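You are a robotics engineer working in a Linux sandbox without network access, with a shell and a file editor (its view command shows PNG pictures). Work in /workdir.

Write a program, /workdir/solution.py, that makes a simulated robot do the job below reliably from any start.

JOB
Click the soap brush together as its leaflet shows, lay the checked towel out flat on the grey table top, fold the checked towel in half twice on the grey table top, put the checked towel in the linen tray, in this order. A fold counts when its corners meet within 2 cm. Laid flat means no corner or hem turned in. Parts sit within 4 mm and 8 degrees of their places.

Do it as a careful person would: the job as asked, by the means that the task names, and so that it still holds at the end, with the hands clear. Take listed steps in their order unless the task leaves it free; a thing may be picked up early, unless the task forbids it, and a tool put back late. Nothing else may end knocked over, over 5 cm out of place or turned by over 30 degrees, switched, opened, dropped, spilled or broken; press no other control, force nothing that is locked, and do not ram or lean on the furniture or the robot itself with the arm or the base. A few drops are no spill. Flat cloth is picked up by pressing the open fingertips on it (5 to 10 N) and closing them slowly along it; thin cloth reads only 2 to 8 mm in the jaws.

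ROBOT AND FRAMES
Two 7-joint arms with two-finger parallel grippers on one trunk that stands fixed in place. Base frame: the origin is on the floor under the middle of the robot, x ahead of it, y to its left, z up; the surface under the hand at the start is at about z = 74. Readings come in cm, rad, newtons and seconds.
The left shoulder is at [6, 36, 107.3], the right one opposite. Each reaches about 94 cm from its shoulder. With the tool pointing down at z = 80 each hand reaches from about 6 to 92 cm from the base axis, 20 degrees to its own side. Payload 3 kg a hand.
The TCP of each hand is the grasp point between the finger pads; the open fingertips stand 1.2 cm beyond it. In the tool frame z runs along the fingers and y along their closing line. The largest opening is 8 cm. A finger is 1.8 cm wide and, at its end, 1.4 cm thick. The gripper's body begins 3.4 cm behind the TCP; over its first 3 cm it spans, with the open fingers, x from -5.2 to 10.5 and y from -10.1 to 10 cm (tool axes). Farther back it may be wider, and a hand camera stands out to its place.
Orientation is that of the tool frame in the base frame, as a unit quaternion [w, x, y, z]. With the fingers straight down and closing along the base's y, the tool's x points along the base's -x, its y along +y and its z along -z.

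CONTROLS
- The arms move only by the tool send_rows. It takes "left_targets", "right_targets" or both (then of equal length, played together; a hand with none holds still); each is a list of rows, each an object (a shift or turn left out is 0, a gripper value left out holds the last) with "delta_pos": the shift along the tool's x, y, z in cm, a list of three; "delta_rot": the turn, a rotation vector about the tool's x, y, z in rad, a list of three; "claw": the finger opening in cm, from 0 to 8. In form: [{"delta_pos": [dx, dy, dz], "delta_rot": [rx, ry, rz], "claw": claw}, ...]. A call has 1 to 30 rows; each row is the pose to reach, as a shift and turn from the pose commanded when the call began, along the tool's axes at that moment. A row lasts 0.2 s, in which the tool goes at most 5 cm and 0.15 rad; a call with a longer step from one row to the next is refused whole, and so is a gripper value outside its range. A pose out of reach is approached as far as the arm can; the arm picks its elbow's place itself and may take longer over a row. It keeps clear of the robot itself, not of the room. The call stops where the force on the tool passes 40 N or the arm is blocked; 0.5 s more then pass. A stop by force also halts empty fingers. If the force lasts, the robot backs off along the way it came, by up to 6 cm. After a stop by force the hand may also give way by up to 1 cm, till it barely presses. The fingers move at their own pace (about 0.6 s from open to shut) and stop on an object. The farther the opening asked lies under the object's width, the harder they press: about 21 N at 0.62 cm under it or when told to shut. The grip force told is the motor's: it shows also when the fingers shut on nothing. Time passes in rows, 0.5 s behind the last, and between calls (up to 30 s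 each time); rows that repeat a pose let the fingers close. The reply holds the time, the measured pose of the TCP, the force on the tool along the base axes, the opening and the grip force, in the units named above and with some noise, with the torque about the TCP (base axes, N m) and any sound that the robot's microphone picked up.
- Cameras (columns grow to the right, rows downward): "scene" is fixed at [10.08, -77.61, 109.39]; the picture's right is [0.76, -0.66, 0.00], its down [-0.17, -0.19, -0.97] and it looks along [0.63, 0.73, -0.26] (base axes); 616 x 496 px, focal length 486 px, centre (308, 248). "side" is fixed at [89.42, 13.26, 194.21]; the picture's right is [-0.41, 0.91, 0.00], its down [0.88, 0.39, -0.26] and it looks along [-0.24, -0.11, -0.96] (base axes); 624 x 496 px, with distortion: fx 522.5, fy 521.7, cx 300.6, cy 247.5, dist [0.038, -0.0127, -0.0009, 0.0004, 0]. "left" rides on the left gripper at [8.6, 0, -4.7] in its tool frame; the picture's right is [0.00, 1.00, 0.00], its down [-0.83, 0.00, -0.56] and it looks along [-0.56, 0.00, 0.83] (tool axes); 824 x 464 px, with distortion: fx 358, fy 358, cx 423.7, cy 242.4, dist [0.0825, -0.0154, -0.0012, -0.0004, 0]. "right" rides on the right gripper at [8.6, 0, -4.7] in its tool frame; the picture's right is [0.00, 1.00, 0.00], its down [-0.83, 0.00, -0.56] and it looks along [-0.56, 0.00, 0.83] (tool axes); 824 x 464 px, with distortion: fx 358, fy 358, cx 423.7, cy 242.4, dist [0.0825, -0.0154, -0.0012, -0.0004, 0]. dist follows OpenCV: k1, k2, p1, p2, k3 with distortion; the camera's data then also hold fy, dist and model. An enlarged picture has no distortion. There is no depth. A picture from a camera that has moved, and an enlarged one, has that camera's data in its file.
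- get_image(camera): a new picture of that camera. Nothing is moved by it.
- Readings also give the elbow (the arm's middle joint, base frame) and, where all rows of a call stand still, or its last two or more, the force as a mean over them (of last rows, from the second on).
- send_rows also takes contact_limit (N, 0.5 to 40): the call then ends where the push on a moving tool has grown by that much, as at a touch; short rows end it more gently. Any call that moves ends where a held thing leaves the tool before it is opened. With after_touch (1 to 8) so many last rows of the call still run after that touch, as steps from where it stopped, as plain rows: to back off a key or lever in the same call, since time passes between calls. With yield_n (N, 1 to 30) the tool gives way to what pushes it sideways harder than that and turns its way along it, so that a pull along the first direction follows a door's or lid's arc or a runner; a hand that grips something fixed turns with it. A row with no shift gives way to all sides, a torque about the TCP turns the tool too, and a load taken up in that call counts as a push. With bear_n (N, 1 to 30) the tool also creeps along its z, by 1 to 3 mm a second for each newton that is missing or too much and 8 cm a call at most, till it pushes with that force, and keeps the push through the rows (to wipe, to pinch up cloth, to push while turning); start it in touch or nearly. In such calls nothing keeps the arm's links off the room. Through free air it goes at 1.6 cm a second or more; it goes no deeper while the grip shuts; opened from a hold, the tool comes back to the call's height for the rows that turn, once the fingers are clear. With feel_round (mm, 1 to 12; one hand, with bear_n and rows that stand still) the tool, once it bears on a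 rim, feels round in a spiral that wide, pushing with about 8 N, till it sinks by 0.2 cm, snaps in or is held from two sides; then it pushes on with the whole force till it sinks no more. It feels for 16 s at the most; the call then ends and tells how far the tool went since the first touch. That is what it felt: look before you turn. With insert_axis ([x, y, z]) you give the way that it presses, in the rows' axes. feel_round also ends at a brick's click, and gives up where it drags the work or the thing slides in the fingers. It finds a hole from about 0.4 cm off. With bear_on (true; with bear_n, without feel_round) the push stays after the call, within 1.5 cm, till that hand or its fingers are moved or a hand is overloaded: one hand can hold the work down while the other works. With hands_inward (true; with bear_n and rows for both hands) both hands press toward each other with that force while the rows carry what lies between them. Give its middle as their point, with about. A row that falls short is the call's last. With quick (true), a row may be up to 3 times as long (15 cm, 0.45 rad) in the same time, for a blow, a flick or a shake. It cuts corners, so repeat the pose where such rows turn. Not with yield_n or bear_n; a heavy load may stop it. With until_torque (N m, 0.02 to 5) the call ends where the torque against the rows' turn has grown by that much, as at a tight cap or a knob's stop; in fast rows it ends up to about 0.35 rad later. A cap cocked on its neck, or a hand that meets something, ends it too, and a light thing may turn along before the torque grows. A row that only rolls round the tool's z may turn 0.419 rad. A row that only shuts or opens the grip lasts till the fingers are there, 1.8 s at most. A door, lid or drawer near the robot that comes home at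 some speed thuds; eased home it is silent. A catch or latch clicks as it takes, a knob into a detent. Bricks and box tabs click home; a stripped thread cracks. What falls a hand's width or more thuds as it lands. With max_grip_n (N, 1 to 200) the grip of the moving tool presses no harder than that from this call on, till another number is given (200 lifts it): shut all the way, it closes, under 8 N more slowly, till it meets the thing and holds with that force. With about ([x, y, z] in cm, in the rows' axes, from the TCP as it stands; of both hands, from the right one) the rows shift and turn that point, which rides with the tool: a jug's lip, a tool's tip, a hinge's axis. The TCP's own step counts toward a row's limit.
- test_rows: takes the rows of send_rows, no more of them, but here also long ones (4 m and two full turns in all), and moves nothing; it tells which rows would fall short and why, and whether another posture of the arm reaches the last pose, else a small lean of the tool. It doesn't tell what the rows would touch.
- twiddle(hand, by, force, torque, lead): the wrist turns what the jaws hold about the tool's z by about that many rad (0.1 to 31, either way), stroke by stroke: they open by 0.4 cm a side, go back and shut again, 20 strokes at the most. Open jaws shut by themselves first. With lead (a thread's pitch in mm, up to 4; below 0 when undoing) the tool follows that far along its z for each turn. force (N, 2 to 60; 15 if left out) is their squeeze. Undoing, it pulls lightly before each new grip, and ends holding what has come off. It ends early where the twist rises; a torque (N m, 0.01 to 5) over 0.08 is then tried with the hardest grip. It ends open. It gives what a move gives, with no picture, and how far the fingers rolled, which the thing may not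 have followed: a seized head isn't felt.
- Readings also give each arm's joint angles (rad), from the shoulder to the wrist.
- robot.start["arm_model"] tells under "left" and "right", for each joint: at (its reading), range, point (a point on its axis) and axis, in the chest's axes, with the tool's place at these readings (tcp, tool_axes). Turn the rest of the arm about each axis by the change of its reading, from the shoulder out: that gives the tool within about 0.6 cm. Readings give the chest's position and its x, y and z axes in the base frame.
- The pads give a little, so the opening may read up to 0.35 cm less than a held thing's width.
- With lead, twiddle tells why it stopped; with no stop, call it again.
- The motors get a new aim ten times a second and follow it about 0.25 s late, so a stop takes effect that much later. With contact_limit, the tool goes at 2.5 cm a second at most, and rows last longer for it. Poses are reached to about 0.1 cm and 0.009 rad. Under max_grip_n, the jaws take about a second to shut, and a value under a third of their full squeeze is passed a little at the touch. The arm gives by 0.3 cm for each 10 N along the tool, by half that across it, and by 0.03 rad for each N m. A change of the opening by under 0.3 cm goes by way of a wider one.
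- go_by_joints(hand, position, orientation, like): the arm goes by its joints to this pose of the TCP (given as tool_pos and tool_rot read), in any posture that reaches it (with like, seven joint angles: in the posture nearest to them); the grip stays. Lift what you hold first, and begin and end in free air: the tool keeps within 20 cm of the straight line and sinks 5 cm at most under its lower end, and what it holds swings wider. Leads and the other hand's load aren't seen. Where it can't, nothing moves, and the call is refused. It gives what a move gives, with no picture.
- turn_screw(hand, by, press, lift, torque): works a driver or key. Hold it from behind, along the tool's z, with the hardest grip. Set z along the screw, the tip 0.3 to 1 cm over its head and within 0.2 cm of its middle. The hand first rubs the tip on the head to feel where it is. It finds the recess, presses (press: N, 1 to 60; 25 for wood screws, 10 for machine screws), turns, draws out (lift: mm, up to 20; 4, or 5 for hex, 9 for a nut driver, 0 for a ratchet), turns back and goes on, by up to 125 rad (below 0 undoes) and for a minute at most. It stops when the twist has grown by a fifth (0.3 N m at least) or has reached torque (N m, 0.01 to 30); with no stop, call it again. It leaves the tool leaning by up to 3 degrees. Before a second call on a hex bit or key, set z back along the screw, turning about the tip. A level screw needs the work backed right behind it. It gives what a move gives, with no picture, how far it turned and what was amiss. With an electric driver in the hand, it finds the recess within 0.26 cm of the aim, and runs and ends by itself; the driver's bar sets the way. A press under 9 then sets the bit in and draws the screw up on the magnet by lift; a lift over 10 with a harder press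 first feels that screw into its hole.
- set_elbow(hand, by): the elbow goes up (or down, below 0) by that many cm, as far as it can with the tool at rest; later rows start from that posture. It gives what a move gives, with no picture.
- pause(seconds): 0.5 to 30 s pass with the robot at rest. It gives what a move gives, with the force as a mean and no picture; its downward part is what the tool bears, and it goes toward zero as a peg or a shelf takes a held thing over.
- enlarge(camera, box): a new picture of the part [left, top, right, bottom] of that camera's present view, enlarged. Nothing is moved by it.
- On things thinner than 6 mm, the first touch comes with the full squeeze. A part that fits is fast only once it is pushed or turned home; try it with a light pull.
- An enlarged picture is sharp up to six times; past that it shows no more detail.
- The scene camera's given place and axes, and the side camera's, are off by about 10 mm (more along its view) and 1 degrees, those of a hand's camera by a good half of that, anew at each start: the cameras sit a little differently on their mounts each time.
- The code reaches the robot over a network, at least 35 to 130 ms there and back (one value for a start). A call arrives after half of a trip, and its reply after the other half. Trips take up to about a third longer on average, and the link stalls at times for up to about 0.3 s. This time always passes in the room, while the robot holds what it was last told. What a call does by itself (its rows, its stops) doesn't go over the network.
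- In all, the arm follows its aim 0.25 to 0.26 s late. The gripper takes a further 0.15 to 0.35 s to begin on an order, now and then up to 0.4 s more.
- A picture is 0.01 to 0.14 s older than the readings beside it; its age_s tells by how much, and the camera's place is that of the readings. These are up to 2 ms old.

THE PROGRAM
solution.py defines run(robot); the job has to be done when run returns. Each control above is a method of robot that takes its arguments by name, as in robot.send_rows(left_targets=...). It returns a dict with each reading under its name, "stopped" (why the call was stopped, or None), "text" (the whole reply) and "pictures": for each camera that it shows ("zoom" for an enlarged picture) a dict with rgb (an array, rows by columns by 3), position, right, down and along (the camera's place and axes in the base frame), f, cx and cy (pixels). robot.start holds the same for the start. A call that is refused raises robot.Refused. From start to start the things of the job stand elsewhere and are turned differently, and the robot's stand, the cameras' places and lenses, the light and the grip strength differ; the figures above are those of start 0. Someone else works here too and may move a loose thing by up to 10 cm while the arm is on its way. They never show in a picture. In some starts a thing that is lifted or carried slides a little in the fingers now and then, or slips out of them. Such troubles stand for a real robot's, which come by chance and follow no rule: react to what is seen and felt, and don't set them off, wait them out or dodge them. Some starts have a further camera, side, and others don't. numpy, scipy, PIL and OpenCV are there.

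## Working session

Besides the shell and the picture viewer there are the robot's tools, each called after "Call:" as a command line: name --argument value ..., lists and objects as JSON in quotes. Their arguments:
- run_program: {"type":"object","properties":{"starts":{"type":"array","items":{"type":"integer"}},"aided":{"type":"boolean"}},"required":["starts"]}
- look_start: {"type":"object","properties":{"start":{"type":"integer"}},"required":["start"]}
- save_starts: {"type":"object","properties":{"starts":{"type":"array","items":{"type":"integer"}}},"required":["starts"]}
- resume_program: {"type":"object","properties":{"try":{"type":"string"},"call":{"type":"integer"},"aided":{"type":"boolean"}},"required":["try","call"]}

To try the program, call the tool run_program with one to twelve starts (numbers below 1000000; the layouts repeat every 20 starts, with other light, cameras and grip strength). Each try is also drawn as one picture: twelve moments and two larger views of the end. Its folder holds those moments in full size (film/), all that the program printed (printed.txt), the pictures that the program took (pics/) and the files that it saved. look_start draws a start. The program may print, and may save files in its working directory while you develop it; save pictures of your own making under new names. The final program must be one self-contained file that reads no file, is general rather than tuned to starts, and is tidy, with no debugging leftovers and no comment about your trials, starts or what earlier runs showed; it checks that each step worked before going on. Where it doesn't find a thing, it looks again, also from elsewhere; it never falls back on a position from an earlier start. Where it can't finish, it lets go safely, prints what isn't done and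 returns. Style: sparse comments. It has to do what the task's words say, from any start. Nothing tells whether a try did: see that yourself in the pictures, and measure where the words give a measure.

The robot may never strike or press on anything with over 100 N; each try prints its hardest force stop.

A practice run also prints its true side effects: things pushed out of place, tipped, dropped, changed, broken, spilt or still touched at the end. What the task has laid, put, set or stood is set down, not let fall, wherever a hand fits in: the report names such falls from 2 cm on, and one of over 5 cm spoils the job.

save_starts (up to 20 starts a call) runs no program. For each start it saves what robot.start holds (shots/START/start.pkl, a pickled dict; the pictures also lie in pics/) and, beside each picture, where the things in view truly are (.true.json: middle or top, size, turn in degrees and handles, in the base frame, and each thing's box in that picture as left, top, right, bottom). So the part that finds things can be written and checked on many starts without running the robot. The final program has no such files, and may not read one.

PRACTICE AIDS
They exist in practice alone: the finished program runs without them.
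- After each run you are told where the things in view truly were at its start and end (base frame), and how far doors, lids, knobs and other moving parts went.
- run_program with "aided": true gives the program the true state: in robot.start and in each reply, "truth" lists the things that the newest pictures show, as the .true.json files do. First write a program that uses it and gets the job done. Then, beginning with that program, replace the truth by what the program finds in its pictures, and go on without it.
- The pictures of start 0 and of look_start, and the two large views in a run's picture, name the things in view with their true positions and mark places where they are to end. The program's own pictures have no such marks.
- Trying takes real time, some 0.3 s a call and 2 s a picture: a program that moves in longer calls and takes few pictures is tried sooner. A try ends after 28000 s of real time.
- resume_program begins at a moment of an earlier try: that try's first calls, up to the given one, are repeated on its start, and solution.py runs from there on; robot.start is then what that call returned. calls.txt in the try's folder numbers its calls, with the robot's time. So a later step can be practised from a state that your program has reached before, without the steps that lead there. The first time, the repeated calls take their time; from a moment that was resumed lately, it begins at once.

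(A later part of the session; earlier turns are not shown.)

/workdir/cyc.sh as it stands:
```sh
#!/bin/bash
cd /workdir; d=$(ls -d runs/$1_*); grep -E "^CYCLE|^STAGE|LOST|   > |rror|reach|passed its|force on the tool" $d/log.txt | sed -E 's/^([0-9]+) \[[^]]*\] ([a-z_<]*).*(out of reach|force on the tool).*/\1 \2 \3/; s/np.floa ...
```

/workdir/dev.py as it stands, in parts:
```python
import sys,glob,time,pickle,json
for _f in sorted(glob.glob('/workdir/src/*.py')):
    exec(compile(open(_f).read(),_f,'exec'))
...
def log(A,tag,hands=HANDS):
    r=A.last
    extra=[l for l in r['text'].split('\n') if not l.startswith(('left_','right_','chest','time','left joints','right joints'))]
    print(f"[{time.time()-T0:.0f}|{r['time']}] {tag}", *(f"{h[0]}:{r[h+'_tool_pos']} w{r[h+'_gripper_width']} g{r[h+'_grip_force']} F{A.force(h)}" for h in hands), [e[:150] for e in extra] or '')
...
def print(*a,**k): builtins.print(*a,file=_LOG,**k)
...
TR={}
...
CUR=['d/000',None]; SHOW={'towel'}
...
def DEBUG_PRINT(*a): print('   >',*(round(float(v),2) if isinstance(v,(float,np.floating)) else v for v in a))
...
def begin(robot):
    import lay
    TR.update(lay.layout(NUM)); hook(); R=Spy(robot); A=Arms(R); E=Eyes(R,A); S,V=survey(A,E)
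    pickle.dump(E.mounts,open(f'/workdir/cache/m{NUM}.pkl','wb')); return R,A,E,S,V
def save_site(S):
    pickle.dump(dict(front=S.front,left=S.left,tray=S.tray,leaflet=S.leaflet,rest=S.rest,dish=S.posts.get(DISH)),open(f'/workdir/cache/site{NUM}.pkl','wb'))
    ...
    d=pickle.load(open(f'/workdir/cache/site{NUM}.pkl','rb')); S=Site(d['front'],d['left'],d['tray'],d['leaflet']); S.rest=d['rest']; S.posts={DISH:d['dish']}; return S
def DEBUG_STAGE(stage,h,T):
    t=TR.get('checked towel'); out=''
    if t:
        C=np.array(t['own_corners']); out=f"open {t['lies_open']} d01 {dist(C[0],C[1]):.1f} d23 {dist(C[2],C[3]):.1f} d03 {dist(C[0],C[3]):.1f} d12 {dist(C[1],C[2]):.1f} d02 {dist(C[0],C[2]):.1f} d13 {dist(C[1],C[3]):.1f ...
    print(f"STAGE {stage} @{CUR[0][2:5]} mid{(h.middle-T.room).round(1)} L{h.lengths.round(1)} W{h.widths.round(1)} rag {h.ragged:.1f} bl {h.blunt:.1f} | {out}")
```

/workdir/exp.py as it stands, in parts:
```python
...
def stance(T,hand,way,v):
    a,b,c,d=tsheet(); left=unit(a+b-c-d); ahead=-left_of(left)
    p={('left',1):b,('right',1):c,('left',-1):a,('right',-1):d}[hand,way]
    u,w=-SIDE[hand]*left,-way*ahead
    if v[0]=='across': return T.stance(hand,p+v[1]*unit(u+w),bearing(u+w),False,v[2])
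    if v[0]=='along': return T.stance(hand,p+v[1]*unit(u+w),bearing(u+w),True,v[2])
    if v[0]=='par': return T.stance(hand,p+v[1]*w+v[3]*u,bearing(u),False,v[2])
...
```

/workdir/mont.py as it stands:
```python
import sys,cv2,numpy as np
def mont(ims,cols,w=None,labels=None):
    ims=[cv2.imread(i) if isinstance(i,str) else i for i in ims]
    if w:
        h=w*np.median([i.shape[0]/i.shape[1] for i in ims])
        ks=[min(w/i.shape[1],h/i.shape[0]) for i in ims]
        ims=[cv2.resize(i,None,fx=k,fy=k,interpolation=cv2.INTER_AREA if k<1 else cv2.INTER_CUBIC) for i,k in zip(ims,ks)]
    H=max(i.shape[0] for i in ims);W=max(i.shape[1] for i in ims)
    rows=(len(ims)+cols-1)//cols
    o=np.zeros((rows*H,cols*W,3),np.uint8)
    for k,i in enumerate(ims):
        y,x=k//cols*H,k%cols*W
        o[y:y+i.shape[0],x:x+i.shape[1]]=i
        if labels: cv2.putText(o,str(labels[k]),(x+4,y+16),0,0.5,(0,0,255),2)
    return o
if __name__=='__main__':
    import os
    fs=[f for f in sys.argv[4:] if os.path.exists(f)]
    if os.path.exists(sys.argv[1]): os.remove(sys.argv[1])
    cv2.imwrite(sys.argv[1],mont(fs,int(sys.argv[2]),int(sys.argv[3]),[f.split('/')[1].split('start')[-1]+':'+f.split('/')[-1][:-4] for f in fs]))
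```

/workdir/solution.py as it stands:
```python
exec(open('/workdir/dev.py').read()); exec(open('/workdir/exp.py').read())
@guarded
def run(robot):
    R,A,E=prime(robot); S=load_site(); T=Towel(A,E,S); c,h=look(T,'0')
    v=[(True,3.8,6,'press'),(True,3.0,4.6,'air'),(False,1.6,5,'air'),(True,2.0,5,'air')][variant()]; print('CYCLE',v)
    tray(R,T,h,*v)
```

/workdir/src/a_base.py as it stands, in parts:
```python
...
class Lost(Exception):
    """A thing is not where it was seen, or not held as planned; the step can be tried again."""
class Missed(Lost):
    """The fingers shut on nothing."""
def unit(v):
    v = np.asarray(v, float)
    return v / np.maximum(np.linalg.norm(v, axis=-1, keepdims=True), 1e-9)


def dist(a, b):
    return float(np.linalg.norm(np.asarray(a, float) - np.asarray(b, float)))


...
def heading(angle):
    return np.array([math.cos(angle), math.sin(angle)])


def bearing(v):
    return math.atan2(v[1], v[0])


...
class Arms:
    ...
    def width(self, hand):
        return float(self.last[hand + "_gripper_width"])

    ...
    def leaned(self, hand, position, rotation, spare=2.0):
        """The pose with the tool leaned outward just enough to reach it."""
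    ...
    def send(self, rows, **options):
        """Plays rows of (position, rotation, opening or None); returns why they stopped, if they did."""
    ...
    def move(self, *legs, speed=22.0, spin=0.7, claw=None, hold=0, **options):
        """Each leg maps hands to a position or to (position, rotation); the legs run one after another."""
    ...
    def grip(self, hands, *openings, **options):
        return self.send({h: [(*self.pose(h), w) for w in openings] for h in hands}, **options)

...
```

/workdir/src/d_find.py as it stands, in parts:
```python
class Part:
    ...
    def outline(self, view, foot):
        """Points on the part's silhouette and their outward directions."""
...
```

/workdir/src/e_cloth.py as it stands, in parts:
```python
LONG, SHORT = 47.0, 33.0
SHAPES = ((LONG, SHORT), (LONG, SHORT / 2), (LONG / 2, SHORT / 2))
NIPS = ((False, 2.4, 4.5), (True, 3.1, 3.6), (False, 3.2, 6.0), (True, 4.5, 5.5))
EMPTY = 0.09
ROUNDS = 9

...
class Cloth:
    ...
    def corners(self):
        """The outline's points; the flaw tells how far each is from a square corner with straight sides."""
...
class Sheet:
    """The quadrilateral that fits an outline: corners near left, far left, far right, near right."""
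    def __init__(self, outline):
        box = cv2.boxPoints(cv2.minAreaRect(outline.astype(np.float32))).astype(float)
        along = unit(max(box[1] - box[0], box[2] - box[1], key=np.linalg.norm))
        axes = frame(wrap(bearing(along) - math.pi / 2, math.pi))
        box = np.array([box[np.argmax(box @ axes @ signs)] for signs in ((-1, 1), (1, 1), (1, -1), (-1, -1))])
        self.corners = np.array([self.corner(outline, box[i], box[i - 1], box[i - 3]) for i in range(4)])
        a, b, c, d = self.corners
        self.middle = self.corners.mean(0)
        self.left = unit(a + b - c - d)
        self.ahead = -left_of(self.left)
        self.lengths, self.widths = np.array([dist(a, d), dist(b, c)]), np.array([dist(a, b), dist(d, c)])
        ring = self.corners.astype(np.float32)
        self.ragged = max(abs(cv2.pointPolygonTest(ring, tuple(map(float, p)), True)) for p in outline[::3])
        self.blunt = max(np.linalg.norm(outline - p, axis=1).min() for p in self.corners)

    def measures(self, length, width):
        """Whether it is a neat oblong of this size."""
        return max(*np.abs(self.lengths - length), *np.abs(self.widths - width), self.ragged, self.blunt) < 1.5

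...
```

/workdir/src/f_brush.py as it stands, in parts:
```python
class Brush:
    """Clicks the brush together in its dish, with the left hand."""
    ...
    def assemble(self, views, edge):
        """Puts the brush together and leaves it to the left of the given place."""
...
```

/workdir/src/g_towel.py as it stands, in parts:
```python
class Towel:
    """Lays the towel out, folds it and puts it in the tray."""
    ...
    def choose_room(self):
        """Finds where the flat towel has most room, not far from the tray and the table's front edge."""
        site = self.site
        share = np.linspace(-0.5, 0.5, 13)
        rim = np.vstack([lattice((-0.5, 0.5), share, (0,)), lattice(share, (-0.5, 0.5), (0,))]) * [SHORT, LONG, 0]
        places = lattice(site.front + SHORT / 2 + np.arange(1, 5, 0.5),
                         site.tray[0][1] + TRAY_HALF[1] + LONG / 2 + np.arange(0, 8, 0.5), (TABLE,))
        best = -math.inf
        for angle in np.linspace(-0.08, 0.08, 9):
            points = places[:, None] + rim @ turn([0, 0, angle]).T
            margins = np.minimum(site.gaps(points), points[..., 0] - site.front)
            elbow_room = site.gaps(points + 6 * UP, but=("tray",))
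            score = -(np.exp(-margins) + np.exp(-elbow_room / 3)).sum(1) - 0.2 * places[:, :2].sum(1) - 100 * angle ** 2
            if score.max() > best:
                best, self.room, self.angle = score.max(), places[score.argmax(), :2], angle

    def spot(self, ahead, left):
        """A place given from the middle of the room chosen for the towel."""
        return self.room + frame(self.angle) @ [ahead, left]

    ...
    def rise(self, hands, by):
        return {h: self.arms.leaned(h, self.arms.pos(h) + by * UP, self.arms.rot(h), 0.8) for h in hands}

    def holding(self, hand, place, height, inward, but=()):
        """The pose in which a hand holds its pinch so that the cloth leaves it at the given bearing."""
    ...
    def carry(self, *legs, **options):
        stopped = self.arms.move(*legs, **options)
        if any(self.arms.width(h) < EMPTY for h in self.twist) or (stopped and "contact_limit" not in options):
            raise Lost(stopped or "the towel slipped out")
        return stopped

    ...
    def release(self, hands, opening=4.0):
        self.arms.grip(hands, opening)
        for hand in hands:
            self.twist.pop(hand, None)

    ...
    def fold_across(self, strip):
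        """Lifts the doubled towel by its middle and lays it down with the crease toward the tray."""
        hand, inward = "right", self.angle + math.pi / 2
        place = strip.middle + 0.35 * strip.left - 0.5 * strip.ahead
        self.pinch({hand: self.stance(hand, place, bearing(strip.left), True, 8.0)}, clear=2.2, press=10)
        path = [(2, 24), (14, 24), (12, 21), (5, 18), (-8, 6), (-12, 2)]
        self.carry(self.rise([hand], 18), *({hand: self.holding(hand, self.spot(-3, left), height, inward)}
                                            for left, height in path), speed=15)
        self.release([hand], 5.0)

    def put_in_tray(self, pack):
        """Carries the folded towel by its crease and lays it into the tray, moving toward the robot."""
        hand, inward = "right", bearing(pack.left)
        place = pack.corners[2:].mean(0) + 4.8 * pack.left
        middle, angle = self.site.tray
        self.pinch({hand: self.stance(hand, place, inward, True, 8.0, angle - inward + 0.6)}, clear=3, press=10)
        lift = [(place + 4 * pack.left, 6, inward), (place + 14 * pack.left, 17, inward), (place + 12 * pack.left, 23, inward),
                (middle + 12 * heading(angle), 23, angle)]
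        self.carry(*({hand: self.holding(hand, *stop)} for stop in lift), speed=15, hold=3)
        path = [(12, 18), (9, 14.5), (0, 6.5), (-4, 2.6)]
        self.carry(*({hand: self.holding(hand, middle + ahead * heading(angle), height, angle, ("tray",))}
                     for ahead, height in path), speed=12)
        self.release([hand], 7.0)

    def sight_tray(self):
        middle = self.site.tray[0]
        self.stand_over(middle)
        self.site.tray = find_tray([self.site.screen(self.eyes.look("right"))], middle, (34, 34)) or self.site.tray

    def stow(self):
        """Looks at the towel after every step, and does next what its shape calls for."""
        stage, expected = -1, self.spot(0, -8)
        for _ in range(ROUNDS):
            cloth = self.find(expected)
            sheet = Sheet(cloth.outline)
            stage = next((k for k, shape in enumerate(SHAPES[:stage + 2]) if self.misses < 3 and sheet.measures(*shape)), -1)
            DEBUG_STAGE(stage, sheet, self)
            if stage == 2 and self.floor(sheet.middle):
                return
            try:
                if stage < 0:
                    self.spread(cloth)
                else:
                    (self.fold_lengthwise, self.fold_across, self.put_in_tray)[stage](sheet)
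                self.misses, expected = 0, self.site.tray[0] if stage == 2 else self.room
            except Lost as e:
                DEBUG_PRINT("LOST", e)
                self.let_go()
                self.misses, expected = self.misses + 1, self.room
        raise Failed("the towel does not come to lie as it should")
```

Call:
resume_program --try "032_start20" --call 184 --aided true

```text
start 20: the program ran to its end; ended at 343 s after 20 calls; force stops 0; side effects: none; picture: runs/042_start20/film.png
truly, at the start (base frame, cm): brush dish middle [67.5, 29.7, 75.0], turned 58.0 degrees; bristle head middle [55.7, 48.4, 76.1], turned 150.0 degrees; brush seal middle [65.6, 45.6, 74.9], turned -81.0 degrees; soap chamber middle [46.5, 46.3, 76.2], turned 35.0 degrees; push top middle [47.4, 16.8, 74.9], turned 119.0 degrees; checked towel middle [63.9, 3.9, 75.8], its own corners [[53.0, 9.6, 74.1], [64.1, 10.3, 74.2], [66.4, 9.8, 74.1], [68.1, -10.3, 74.1]], 23% lying open; grey table top top [72.7, 5.2, 74.0], turned -90.0 degrees; linen tray top [72.1, -29.3, 74.6], turned -92.0 degrees; ring rest middle [65.6, 45.6, 74.3], turned -81.0 degrees; linen tray middle [72.1, -29.3, 75.4], turned -92.0 degrees; soap brush leaflet middle [89.8, 25.8, 87.3], turned -86.0 degrees
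truly, at the end (base frame, cm): brush dish middle [56.8, 47.7, 75.0], turned 51.0 degrees; bristle head middle [56.9, 47.8, 76.9], turned 148.0 degrees; brush seal middle [56.9, 47.8, 77.9], turned -78.0 degrees; soap chamber middle [56.9, 47.8, 80.4], turned 31.0 degrees; push top middle [56.9, 47.8, 82.9], turned 115.0 degrees; checked towel middle [72.3, -28.9, 75.3], its own corners [[81.7, -19.1, 76.6], [83.7, -21.7, 75.2], [82.5, -21.4, 74.8], [82.1, -21.8, 74.7]], 27% lying open; grey table top top [72.7, 5.2, 74.0], turned -90.0 degrees; linen tray top [72.1, -29.3, 74.6], turned -92.0 degrees; linen tray middle [72.1, -29.3, 75.4], turned -92.0 degrees
```

```bash
cd /workdir; for r in 039 040 041 042; do ./cyc.sh $r | tail -1; done; python3 mont.py v/a.jpg 4 420 $(for r in 039 040 041 042; do ls runs/${r}_*/d/*sidepic*.png | tail -1; done; for r in 039 040 041 042; do ls runs/${r}_*/d/*plan.jpg | tail -1; done)
```

```text
C (True, 3.8, 6, 'press');along [-0.1 0.6 0.4 -0.8] across [ 0.3 -0. -0.6 0.3] z [0.5 0.4 0.2 0.1] max 1.5;pinched r 0.69/17;STAGE t @021 mid[ 12.8 -38.3] L[21.5 22. ] W[16.6 16.5] rag 0.8 bl 0.6 | open 0.23 d01 2.0 d23 2.7 d03 3.9 d12 2.8 ;along [ 0.9 2.2 -0.2 -2.8] across [ 0.2 -0.6 0.7 -0.2] z [2. 0.8 0.7 0.7] max 5.0;
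C (True, 3.0, 4.6, 'air');along [-0.1 0.6 0.4 -0.8] across [ 0.3 -0. -0.6 0.3] z [0.5 0.4 0.2 0.1] max 1.5;pinched r 0.9/15;STAGE t @020 mid[ 10.6 -37.9] L[23.2 22.6] W[16.8 16.5] rag 0.7 bl 0.7 | open 0.25 d01 1.4 d23 1.5 d03 1.6 d12 0.9 ;along [-0.7 0.6 -0. 0.2] across [ 0.4 -0.1 0.6 -0.9] z [1. 1.1 0.9 0.7] max 1.6;
C (False, 1.6, 5, 'air');along [-0.1 0.6 0.4 -0.8] across [ 0.3 -0. -0.6 0.3] z [0.5 0.4 0.2 0.1] max 1.5;pinched r 0.22/13;STAGE t @019 mid[ 11.9 -37. ] L[23.4 23.2] W[18.3 17.9] rag 6.1 bl 7.3 | open 0.21 d01 7.0 d23 10.5 d03 5.8 d12 8.5 ;along [-1. 5.3 1.5 -5.8] across [ 0.1 -2.5 5. -2.6] z [2.4 0.9 1.1 0.7] max 11.1;
C (True, 2.0, 5, 'air');along [-0.1 0.6 0.4 -0.8] across [ 0.3 -0. -0.6 0.3] z [0.5 0.4 0.2 0.1] max 1.5;pinched r 0.43/15;STAGE t @020 mid[ 11.4 -37.7] L[23.1 23.6] W[19.3 16.3] rag 1.3 bl 1.3 | open 0.27 d01 3.6 d23 0.6 d03 3.3 d12 1.3 ;along [-0.9 1.2 0. -0.4] across [ 1.9 -0.7 -0.4 -0.8] z [2.6 1.2 0.8 0.7] max 3.6;
```

View /workdir/v/a.jpg

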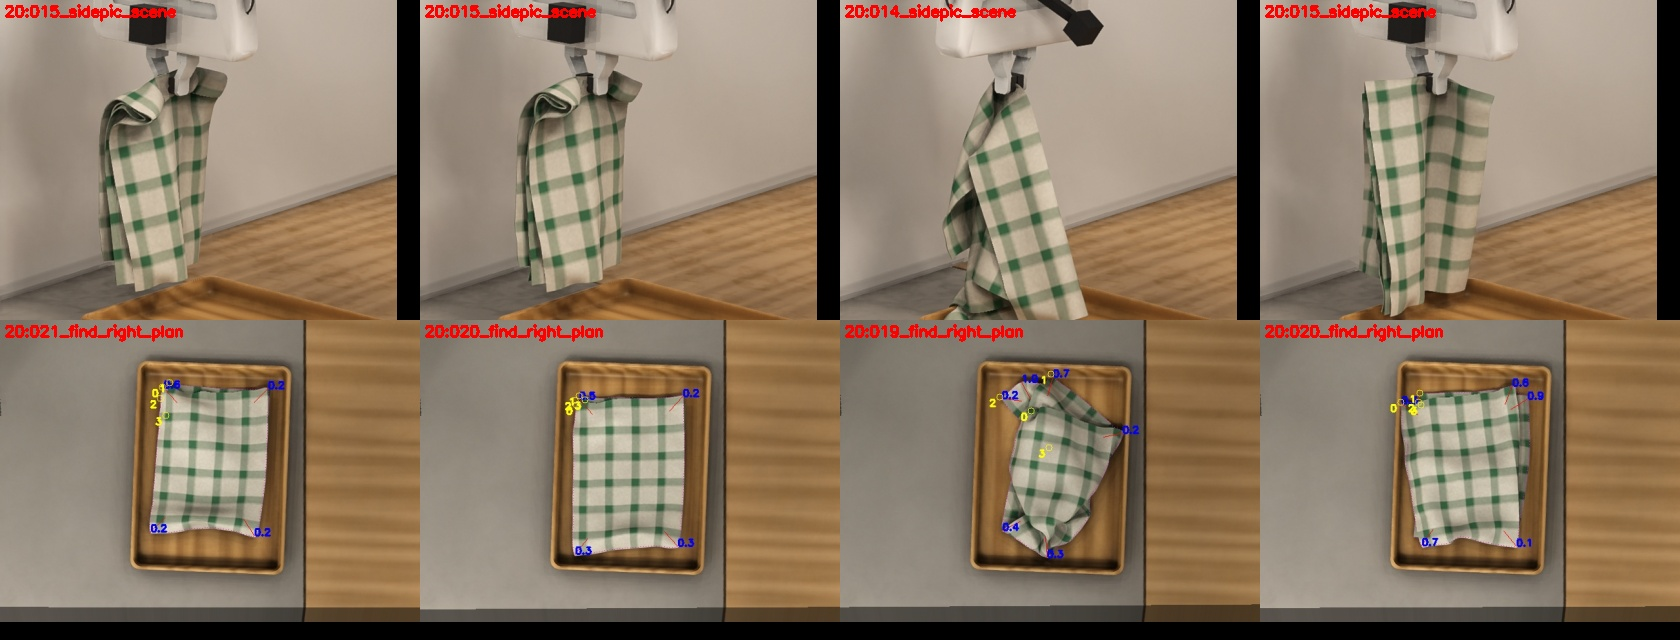

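```bash
cd /workdir && cat > ed.py <<'E'
import re
class F:
    def __init__(s,n): s.p='/workdir/src/'+n+'.py'; s.s=open(s.p).read()
    def __enter__(s): return s
    def __exit__(s,t,*a):
        if t is None: open(s.p,'w').write(s.s)
    def r(s,a,b,n=1):
        assert a in s.s,a; s.s=s.s.replace(a,b,n)
    def m(s,name,new,ind='    '):
        m=re.search(r'^'+ind+'def '+name+r'\(.*?\n(?=\n+ {0,%d}\S|\Z)'%len(ind),s.s,re.S|re.M); assert m,name
        s.s=s.s[:m.start()]+new.lstrip('\n')+s.s[m.end()+(0 if new else 1):]
E
python3 - <<'E'
from ed import F
with F('g_towel') as f:
    f.m('pinch','''
    def pinch(self, stances, layers=1, clear=1.6, ease=0.0):
        """Presses the open fingertips on the cloth and shuts them; they may first ease toward the other hand."""
        arms, press = self.arms, 6 if layers == 1 else 10
        if not all(stances.values()) or dist(*(stances[h][0] if h in stances else arms.pos(h) for h in HANDS)) < 24:
            raise Lost("no room for the hand")
        openings = {h: s[3] for h, s in stances.items()}
        self.carry({h: arms.leaned(h, s[0] + 12 * UP, s[1], 0.8) for h, s in stances.items()},
                   {h: arms.leaned(h, s[0] + clear * UP, s[1], 0.3) for h, s in stances.items()}, claw=openings)
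        arms.move({h: (s[0] + 0.5 * UP, s[1]) for h, s in stances.items()}, contact_limit=4)
        if any(dist(arms.pos(h), s[0]) > max(2.2, clear / 2) for h, s in stances.items()):
            raise Lost("the hand did not get down to the towel")
        arms.grip(stances, None, None, None, bear_n=press)
        toward = {h: unit((arms.pos(OTHER[h]) - arms.pos(h)) * [1, 1, 0]) * ease for h in stances}
        shares = [(0.5, 1), (1, 1)] * (ease > 0) + [(1, 1), (1, 0), (1, 0)]
        for _ in range(min(layers, 3)):
            arms.send({h: [(arms.pos(h) + k * toward[h], arms.rot(h), w * openings[h]) for k, w in shares] for h in stances},
                      bear_n=press, max_grip_n=15)
            DEBUG_PRINT("shut", *(arms.width(h) for h in stances)) if layers > 1 else 0
            if all(arms.width(h) > PLY * (layers - 0.5) for h in stances):
                break
        arms.move(self.rise(stances, 0.8), claw=dict.fromkeys(stances, 0), hold=2, max_grip_n=16)
        DEBUG_PRINT("pinched", *(f"{h[0]} {arms.width(h)}/{arms.last[h + '_grip_force']:.0f}" for h in stances))
        if any(arms.width(h) < PLY * (layers - 0.5) for h in stances):
            self.release(stances)
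            raise Missed("the pinch came up short")
        self.twist.update({h: s[2] for h, s in stances.items()})
''')
    f.r("True, 8.0)}, clear=2.2, press=10)","True, 8.0)}, layers=2, clear=2.2)")
    f.m('put_in_tray','''
    def put_in_tray(self, pack):
        """Carries the folded towel by its crease and lays it into the tray, moving toward the robot."""
        hand, inward = "right", bearing(pack.left)
        place = pack.corners[2:].mean(0) + 3.0 * pack.left
        middle, angle = self.site.tray
        self.pinch({hand: self.stance(hand, place, inward, True, 4.6, angle - inward + 0.6)}, layers=4, clear=3)
        lift = [(place + 4 * pack.left, 6, inward), (place + 14 * pack.left, 18, inward),
                (place + 12 * pack.left, 26, inward), (middle + 13 * heading(angle), 26, angle)]
        self.carry(*({hand: self.holding(hand, *stop)} for stop in lift), speed=15, hold=3)
        path = [(13, 21.5), (10, 18), (-2.5, 6.5), (-7, 2.6)]
        self.carry(*({hand: self.holding(hand, middle + ahead * heading(angle), height, angle, ("tray",))}
                     for ahead, height in path), speed=12)
        self.release([hand], 7.0)
''')
    f.r("sheet = Sheet(cloth.outline)","sheet = Sheet(cloth.outline)")
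    f.r("if self.misses < 3 and sheet.measures(*shape))","if self.misses < 3 and sheet.fits(*shape))")
    f.r("site.front + SHORT / 2 + np.arange(1, 5, 0.5)","site.front + SHORT / 2 + np.arange(1, 2.6, 0.5)")
with F('e_cloth') as f:
    f.r("SHAPES = ((LONG, SHORT), (LONG, SHORT / 2), (LONG / 2, SHORT / 2))","""# Flat, folded once and folded twice: the range of lengths, the range of widths and the least area.
SHAPES = (((44.8, 48.5), (31.7, 34.2), 0.978 * LONG * SHORT),
          ((45.0, 48.8), (15.0, 17.6), 0.48 * LONG * SHORT),
          ((21.5, 24.6), (15.5, 18.0), 0.23 * LONG * SHORT))""")
    f.r("EMPTY = 0.09","PLY, EMPTY = 0.22, 0.07")
    f.r("ROUNDS = 9","ROUNDS = 8")
    f.m('measures','''
    def fits(self, lengths, widths, area):
        """Whether it is a neat oblong of such a size."""
        return (all(lengths[0] < v < lengths[1] for v in self.lengths) and all(widths[0] < v < widths[1] for v in self.widths)
                and self.area > area and self.ragged < 1.5 and self.blunt < 1.15)
''')
    f.r("        ring = self.corners.astype(np.float32)\n","        self.area = cv2.contourArea(outline.astype(np.float32))\n        ring = self.corners.astype(np.float32)\n")
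s=open('dev.py').read()
a=s.index("def DEBUG_STAGE")
s=s[:a]+'''def DEBUG_STAGE(stage,h,T):
    t=TR.get('checked towel'); out=''
    if t:
        C=np.array(t['own_corners']); out=f"open {t['lies_open']}"; m=max(dist(a,b) for a in C for b in C)
        if m<7: out+=f" SPREAD {m:.1f} {((C[:,:2]-C[:,:2].mean(0))@h.left).round(1)}"
        elif dist(C[0],C[1])+dist(C[2],C[3])<12: out+=f" PAIRS {(C[1]-C[0])[:2].round(1)} {(C[2]-C[3])[:2].round(1)}"
    neat=f"mid{(h.middle-T.room).round(0)} L{h.lengths.round(1)} W{h.widths.round(1)} r{h.ragged:.1f} b{h.blunt:.1f} a{h.area/47/33:.3f}" if h.ragged<3.5 and h.blunt<4.5 else ''
    print(f"STAGE {stage} @{CUR[0][2:5]} {neat} {out}")
'''
open('dev.py','w').write(s)
E
cat > tw.sh <<'E'
#!/bin/bash
cd /workdir; for d in runs/$1_start${2:-*}; do echo "== $d $(tail -12 $d/log.txt | grep -oE '\[[0-9]+\|[0-9.]+\]' | tail -1)"; sed -n '/RES room/,$p' $d/log.txt | grep -E "^STAGE|^RES|   > |Error|Failed:|reach|passed its|other arm|unwind" | sed -E 's/^([0-9]+) \[[^]]*\] ([a-z_<]*).*(out of reach|passed its limit|other arm).*/\1 \2 \3/; s/^([0-9]+) .*(unwind).*/\1 \2/; s/np.float64//g; s/(\.[0-9])[0-9]{3,}/\1/g; s/pinched //; s/corner \[/c[/; s/^   > //; s/\. / /g; s/\.\]/]/g; s/passed its limit/40N/' | tr -s ' ' | tr '\n' ';' | sed 's/STAGE/\n S/g'; echo; done
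E
cat > full.py <<'E'
exec(open('/workdir/dev.py').read())
@guarded
def run(robot):
    SHOW.clear(); R,A,E,S,V=begin(robot); B=Brush(A,E,S); T=Towel(A,E,S)
    B.assemble(V,T.spot(0,LONG/2)); save_site(S); print('RES calls',R.n); SHOW.add('towel')
    T.sight_tray(); T.choose_room(); print('RES room',T.room.round())
    T.stow(); print('RES DONE')
E
cp full.py solution.py; python3 -c "exec(open('dev.py').read())"
```

```text
(no output)
```

Call:
run_program --starts '[21,22,24,26,27,28,30,31]' --aided true

```text
start 21: the program ran to its end; ended at 547 s after 288 calls; force stops 2, the hardest at 40 N; side effects: none; picture: runs/043_start21/film.png
truly, at the start (base frame, cm): brush dish middle [69.2, 8.1, 75.0], turned 172.0 degrees; bristle head middle [53.7, 17.1, 76.1], turned 58.0 degrees; brush seal middle [66.5, 25.2, 74.9], turned -61.0 degrees; soap chamber middle [55.8, 32.3, 76.2], turned 100.0 degrees; push top middle [77.5, 17.3, 74.9], turned -159.0 degrees; checked towel middle [64.2, -15.6, 75.9], its own corners [[57.5, -6.3, 74.1], [67.0, -11.5, 74.1], [70.7, -12.6, 74.1], [56.0, -28.0, 74.1]], 22% lying open; grey table top top [77.8, -9.8, 74.0], turned -90.0 degrees; linen tray top [71.9, -42.3, 74.6], turned -99.0 degrees; linen tray middle [71.9, -42.3, 75.4], turned -99.0 degrees; ring rest middle [66.5, 25.2, 74.3], turned -61.0 degrees
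truly, at the end (base frame, cm): brush dish middle [65.2, 33.6, 75.0], turned 173.0 degrees; bristle head middle [65.3, 33.7, 76.9], turned 57.0 degrees; brush seal middle [65.3, 33.7, 77.9], turned -37.0 degrees; soap chamber middle [65.3, 33.7, 80.4], turned 100.0 degrees; push top middle [65.3, 33.7, 82.9], turned -169.0 degrees; checked towel middle [58.1, -13.4, 75.8], its own corners [[68.7, -21.4, 75.5], [61.7, -2.6, 74.1], [56.0, 8.7, 74.1], [62.6, -14.1, 74.1]], 24% lying open; grey table top top [77.8, -9.8, 74.0], turned -90.0 degrees; linen tray top [71.9, -42.3, 74.6], turned -99.0 degrees; linen tray middle [71.9, -42.3, 75.4], turned -99.0 degrees

start 22: the program ran to its end; ended at 745 s after 358 calls; force stops 3, the hardest at 40 N; side effects: check towel is still touched; picture: runs/043_start22/film.png
truly, at the start (base frame, cm): brush dish middle [65.2, 19.0, 75.0], turned -92.0 degrees; bristle head middle [49.6, 15.4, 76.1], turned -178.0 degrees; brush seal middle [81.3, 17.8, 74.9], turned -103.0 degrees; soap chamber middle [58.8, 31.2, 76.2], turned 134.0 degrees; push top middle [61.4, 8.7, 74.9], turned -126.0 degrees; checked towel middle [67.7, -12.1, 75.8], its own corners [[58.0, -3.6, 74.1], [68.7, -5.6, 74.1], [69.9, -6.7, 74.2], [68.6, -23.1, 74.1]], 24% lying open; grey table top top [77.8, -9.8, 74.0], turned -90.0 degrees; linen tray top [72.2, -39.8, 74.6], turned -83.0 degrees; ring rest middle [81.3, 17.8, 74.3], turned -103.0 degrees; linen tray middle [72.2, -39.8, 75.4], turned -83.0 degrees; soap brush leaflet middle [96.5, 6.0, 87.3], turned -90.0 degrees
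truly, at the end (base frame, cm): brush dish middle [65.5, 33.3, 75.0], turned -92.0 degrees; bristle head middle [65.6, 33.4, 76.9], turned 180.0 degrees; brush seal middle [65.7, 33.5, 77.9], turned -105.0 degrees; soap chamber middle [65.6, 33.4, 80.4], turned 144.0 degrees; push top middle [65.6, 33.4, 82.9], turned 175.0 degrees; checked towel middle [63.0, 2.3, 76.0], its own corners [[55.0, 8.9, 74.7], [59.0, 8.3, 74.1], [63.0, 5.4, 77.5], [59.3, 9.2, 74.7]], 16% lying open; grey table top top [77.8, -9.8, 74.0], turned -90.0 degrees; linen tray top [72.2, -39.8, 74.6], turned -83.0 degrees; ring rest middle [81.3, 17.8, 74.3], turned -103.0 degrees; soap brush leaflet middle [96.5, 6.0, 87.3], turned -90.0 degrees; dish drainer leaflet middle [93.4, 12.2, 54.3], turned -90.0 degrees

start 24: the program ran to its end; ended at 450 s after 241 calls; force stops 0; side effects: check towel is still touched; picture: runs/043_start24/film.png
truly, at the start (base frame, cm): brush dish middle [63.4, 21.5, 75.0], turned 88.0 degrees; bristle head middle [53.5, 21.7, 76.1], turned -37.0 degrees; brush seal middle [78.5, 33.4, 74.9], turned -71.0 degrees; soap chamber middle [78.4, 17.1, 76.2], turned 43.0 degrees; push top middle [54.0, 32.2, 74.9], turned -134.0 degrees; checked towel middle [63.7, -10.8, 75.8], its own corners [[57.9, 0.2, 74.1], [67.0, -5.0, 74.1], [70.3, -6.8, 74.5], [52.8, -26.2, 74.3]], 25% lying open; grey table top top [77.7, -4.8, 74.0], turned -90.0 degrees; linen tray top [78.8, -36.9, 74.6], turned -101.0 degrees; ring rest middle [78.5, 33.4, 74.3], turned -71.0 degrees; linen tray middle [78.8, -36.9, 75.4], turned -101.0 degrees
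truly, at the end (base frame, cm): brush dish middle [65.4, 38.4, 75.0], turned 91.0 degrees; bristle head middle [65.3, 38.3, 76.9], turned -31.0 degrees; brush seal middle [65.4, 38.3, 77.9], turned -77.0 degrees; soap chamber middle [65.3, 38.3, 80.4], turned 38.0 degrees; push top middle [65.3, 38.3, 82.9], turned -128.0 degrees; checked towel middle [65.3, -12.8, 75.3], its own corners [[64.1, -3.9, 75.0], [54.3, -19.8, 76.8], [56.3, -23.1, 74.7], [62.7, -10.1, 74.9]], 25% lying open; grey table top top [77.7, -4.8, 74.0], turned -90.0 degrees; linen tray top [78.8, -36.9, 74.6], turned -101.0 degrees; linen tray middle [78.8, -36.9, 75.4], turned -101.0 degrees; soap brush leaflet middle [97.0, 17.6, 87.3], turned -89.0 degrees

start 26: the program ran to its end; ended at 496 s after 255 calls; force stops 0; side effects: none; picture: runs/043_start26/film.png
truly, at the start (base frame, cm): brush dish middle [84.9, 29.7, 75.0], turned -11.0 degrees; bristle head middle [71.8, 30.5, 76.1], turned 73.0 degrees; brush seal middle [79.2, 40.6, 74.9], turned -115.0 degrees; soap chamber middle [58.2, 37.7, 76.2], turned -156.0 degrees; push top middle [58.7, 20.5, 74.9], turned 173.0 degrees; checked towel middle [70.1, -0.8, 75.8], its own corners [[67.8, 10.9, 74.1], [75.4, 3.3, 74.2], [78.1, 2.9, 74.1], [57.5, -7.1, 74.1]], 23% lying open; grey table top top [82.7, 0.2, 74.0], turned -90.0 degrees; linen tray top [83.0, -31.9, 74.6], turned -93.0 degrees; ring rest middle [79.2, 40.6, 74.3], turned -115.0 degrees; linen tray middle [83.0, -31.9, 75.4], turned -93.0 degrees
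truly, at the end (base frame, cm): brush dish middle [70.3, 43.2, 75.0], turned -15.0 degrees; bristle head middle [70.5, 43.2, 76.9], turned 74.0 degrees; brush seal middle [70.5, 43.2, 77.9], turned -131.0 degrees; soap chamber middle [70.5, 43.2, 80.4], turned -155.0 degrees; push top middle [70.5, 43.2, 82.9], turned 173.0 degrees; checked towel middle [70.6, 6.8, 74.3], its own corners [[53.7, 24.1, 74.1], [83.4, 23.0, 74.1], [86.3, -16.9, 74.1], [53.6, -14.4, 74.8]], 85% lying open; grey table top top [82.7, 0.2, 74.0], turned -90.0 degrees; linen tray top [83.0, -31.9, 74.6], turned -93.0 degrees; ring rest middle [79.2, 40.6, 74.3], turned -116.0 degrees; linen tray middle [83.0, -31.9, 75.4], turned -93.0 degrees

start 27: the program ran to its end; ended at 515 s after 263 calls; force stops 0; side effects: none; picture: runs/043_start27/film.png
truly, at the start (base frame, cm): brush dish middle [74.1, 18.9, 75.0], turned -115.0 degrees; bristle head middle [67.2, 31.6, 76.1], turned 54.0 degrees; brush seal middle [69.2, 41.2, 74.9], turned -70.0 degrees; soap chamber middle [56.0, 25.5, 76.2], turned 154.0 degrees; push top middle [46.1, 40.2, 74.9], turned -130.0 degrees; checked towel middle [67.2, -0.8, 75.9], its own corners [[64.6, 11.1, 74.1], [71.6, 3.0, 74.2], [73.4, 2.3, 74.1], [58.5, -7.0, 74.1]], 21% lying open; grey table top top [72.7, 0.2, 74.0], turned -90.0 degrees; linen tray top [62.2, -29.9, 74.6], turned -85.0 degrees; linen tray middle [62.2, -29.9, 75.4], turned -85.0 degrees; ring rest middle [69.2, 41.2, 74.3], turned -70.0 degrees; soap brush leaflet middle [93.4, 20.2, 87.3], turned -90.0 degrees
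truly, at the end (base frame, cm): brush dish middle [59.3, 43.4, 75.0], turned -121.0 degrees; bristle head middle [59.2, 43.2, 76.9], turned 52.0 degrees; brush seal middle [59.2, 43.2, 77.9], turned -82.0 degrees; soap chamber middle [59.2, 43.2, 80.4], turned 152.0 degrees; push top middle [59.2, 43.2, 82.9], turned -132.0 degrees; checked towel middle [62.0, 8.8, 74.3], its own corners [[45.4, 32.5, 74.1], [78.3, 31.6, 74.3], [76.8, -14.0, 75.5], [46.4, -15.0, 74.1]], 95% lying open; grey table top top [72.7, 0.2, 74.0], turned -90.0 degrees; linen tray top [62.2, -29.9, 74.6], turned -85.0 degrees; ring rest middle [69.2, 41.2, 74.3], turned -70.0 degrees; soap brush leaflet middle [93.4, 20.2, 87.3], turned -90.0 degrees; linen tray middle [62.2, -29.9, 75.4], turned -85.0 degrees; dish drainer leaflet middle [88.4, 22.2, 54.3], turned -90.0 degrees

start 28: the program ran to its end; ended at 653 s after 342 calls; force stops 1, the hardest at 40 N; side effects: check towel is still touched; picture: runs/043_start28/film.png
truly, at the start (base frame, cm): brush dish middle [65.0, 16.3, 75.0], turned -173.0 degrees; bristle head middle [55.5, 31.2, 76.1], turned 173.0 degrees; brush seal middle [83.1, 37.0, 74.9], turned -96.0 degrees; soap chamber middle [71.4, 28.0, 76.2], turned -146.0 degrees; push top middle [53.7, 21.5, 74.9], turned -106.0 degrees; checked towel middle [58.3, -7.6, 75.9], its own corners [[54.9, 4.6, 74.1], [62.6, -3.0, 74.1], [63.2, -3.8, 76.8], [49.7, -16.5, 74.1]], 24% lying open; grey table top top [72.8, -4.8, 74.0], turned -90.0 degrees; linen tray top [64.3, -34.9, 74.6], turned -82.0 degrees; linen tray middle [64.3, -34.9, 75.4], turned -82.0 degrees
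truly, at the end (base frame, cm): brush dish middle [60.3, 38.3, 75.0], turned -171.0 degrees; bristle head middle [60.4, 38.4, 76.9], turned 172.0 degrees; brush seal middle [60.4, 38.5, 77.9], turned -9.0 degrees; soap chamber middle [60.4, 38.4, 80.4], turned -169.0 degrees; push top middle [60.4, 38.4, 82.9], turned -106.0 degrees; checked towel middle [58.5, 4.1, 76.1], its own corners [[59.1, 11.3, 74.1], [66.8, 12.0, 76.5], [58.4, 11.7, 75.7], [48.4, 3.1, 74.2]], 16% lying open; grey table top top [72.8, -4.8, 74.0], turned -90.0 degrees; linen tray top [64.3, -34.9, 74.6], turned -82.0 degrees; soap brush leaflet middle [89.8, 10.1, 87.3], turned -85.0 degrees; ring rest middle [83.1, 37.0, 74.3], turned -96.0 degrees; linen tray middle [64.3, -34.9, 75.4], turned -82.0 degrees

start 30: the program ran to its end; ended at 618 s after 292 calls; force stops 1, the hardest at 40 N; side effects: check towel is still touched; picture: runs/043_start30/film.png
truly, at the start (base frame, cm): brush dish middle [52.5, 22.1, 75.0], turned -77.0 degrees; bristle head middle [60.2, 7.0, 76.1], turned -24.0 degrees; brush seal middle [62.1, 33.2, 74.9], turned -78.0 degrees; soap chamber middle [38.2, 12.2, 76.2], turned 28.0 degrees; push top middle [34.7, 24.3, 74.9], turned 58.0 degrees; checked towel middle [55.9, -7.8, 76.0], its own corners [[52.2, 2.9, 74.1], [59.6, -4.5, 74.2], [62.4, -5.7, 74.1], [44.7, -15.4, 74.5]], 21% lying open; grey table top top [62.7, -9.8, 74.0], turned -90.0 degrees; linen tray top [53.2, -42.1, 74.6], turned -87.0 degrees; soap brush leaflet middle [79.9, 11.9, 87.3], turned -88.0 degrees; ring rest middle [62.1, 33.2, 74.3], turned -78.0 degrees; linen tray middle [53.2, -42.1, 75.4], turned -87.0 degrees
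truly, at the end (base frame, cm): brush dish middle [50.9, 33.0, 75.0], turned -81.0 degrees; bristle head middle [50.7, 32.9, 76.9], turned -68.0 degrees; brush seal middle [50.8, 32.9, 77.9], turned -77.0 degrees; soap chamber middle [50.7, 32.9, 80.4], turned 30.0 degrees; push top middle [50.7, 32.9, 82.9], turned 58.0 degrees; checked towel middle [49.7, -6.4, 76.4], its own corners [[60.7, -6.9, 74.3], [44.0, -4.1, 78.8], [49.5, -9.3, 74.1], [43.9, -11.8, 77.5]], 13% lying open; grey table top top [62.7, -9.8, 74.0], turned -90.0 degrees; linen tray top [53.2, -42.1, 74.6], turned -87.0 degrees; linen tray middle [53.2, -42.1, 75.4], turned -87.0 degrees; soap brush leaflet middle [79.9, 11.9, 87.3], turned -88.0 degrees; ring rest middle [62.1, 33.2, 74.3], turned -78.0 degrees
truly, parts that move: door lever turns from 0 (shut) to 40 (open) degrees: -0 at the start, -0 to -0 on the way, -0 at the end

start 31: the program ran to its end; ended at 555 s after 293 calls; force stops 0; side effects: none; picture: runs/043_start31/film.png
truly, at the start (base frame, cm): brush dish middle [62.4, 49.7, 75.0], turned 35.0 degrees; bristle head middle [50.2, 36.5, 76.1], turned -31.0 degrees; brush seal middle [81.9, 43.8, 74.9], turned -75.0 degrees; soap chamber middle [62.7, 23.9, 76.2], turned -55.0 degrees; push top middle [58.0, 32.3, 74.9], turned 65.0 degrees; checked towel middle [64.7, 3.2, 75.9], its own corners [[60.0, 14.9, 74.1], [68.7, 8.9, 74.1], [71.5, 7.3, 74.1], [55.9, -5.2, 74.1]], 22% lying open; grey table top top [77.7, 5.2, 74.0], turned -90.0 degrees; linen tray top [72.5, -24.1, 74.6], turned -93.0 degrees; ring rest middle [81.9, 43.8, 74.3], turned -75.0 degrees; linen tray middle [72.5, -24.1, 75.4], turned -93.0 degrees; soap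 brush leaflet middle [96.1, 14.8, 87.3], turned -89.0 degrees
truly, at the end (base frame, cm): brush dish middle [65.5, 48.5, 75.0], turned 38.0 degrees; bristle head middle [65.6, 48.4, 76.9], turned -31.0 degrees; brush seal middle [65.5, 48.4, 77.9], turned -73.0 degrees; soap chamber middle [65.6, 48.4, 80.4], turned -55.0 degrees; push top middle [65.6, 48.4, 82.9], turned 62.0 degrees; checked towel middle [65.3, 14.6, 74.3], its own corners [[50.0, 37.4, 74.1], [76.4, 30.7, 74.1], [82.4, -8.7, 74.6], [50.2, -8.4, 75.0]], 89% lying open; grey table top top [77.7, 5.2, 74.0], turned -90.0 degrees; linen tray top [72.5, -24.1, 74.6], turned -93.0 degrees; linen tray middle [72.5, -24.1, 75.4], turned -93.0 degrees; ring rest middle [81.9, 44.0, 74.3], turned -75.0 degrees
```

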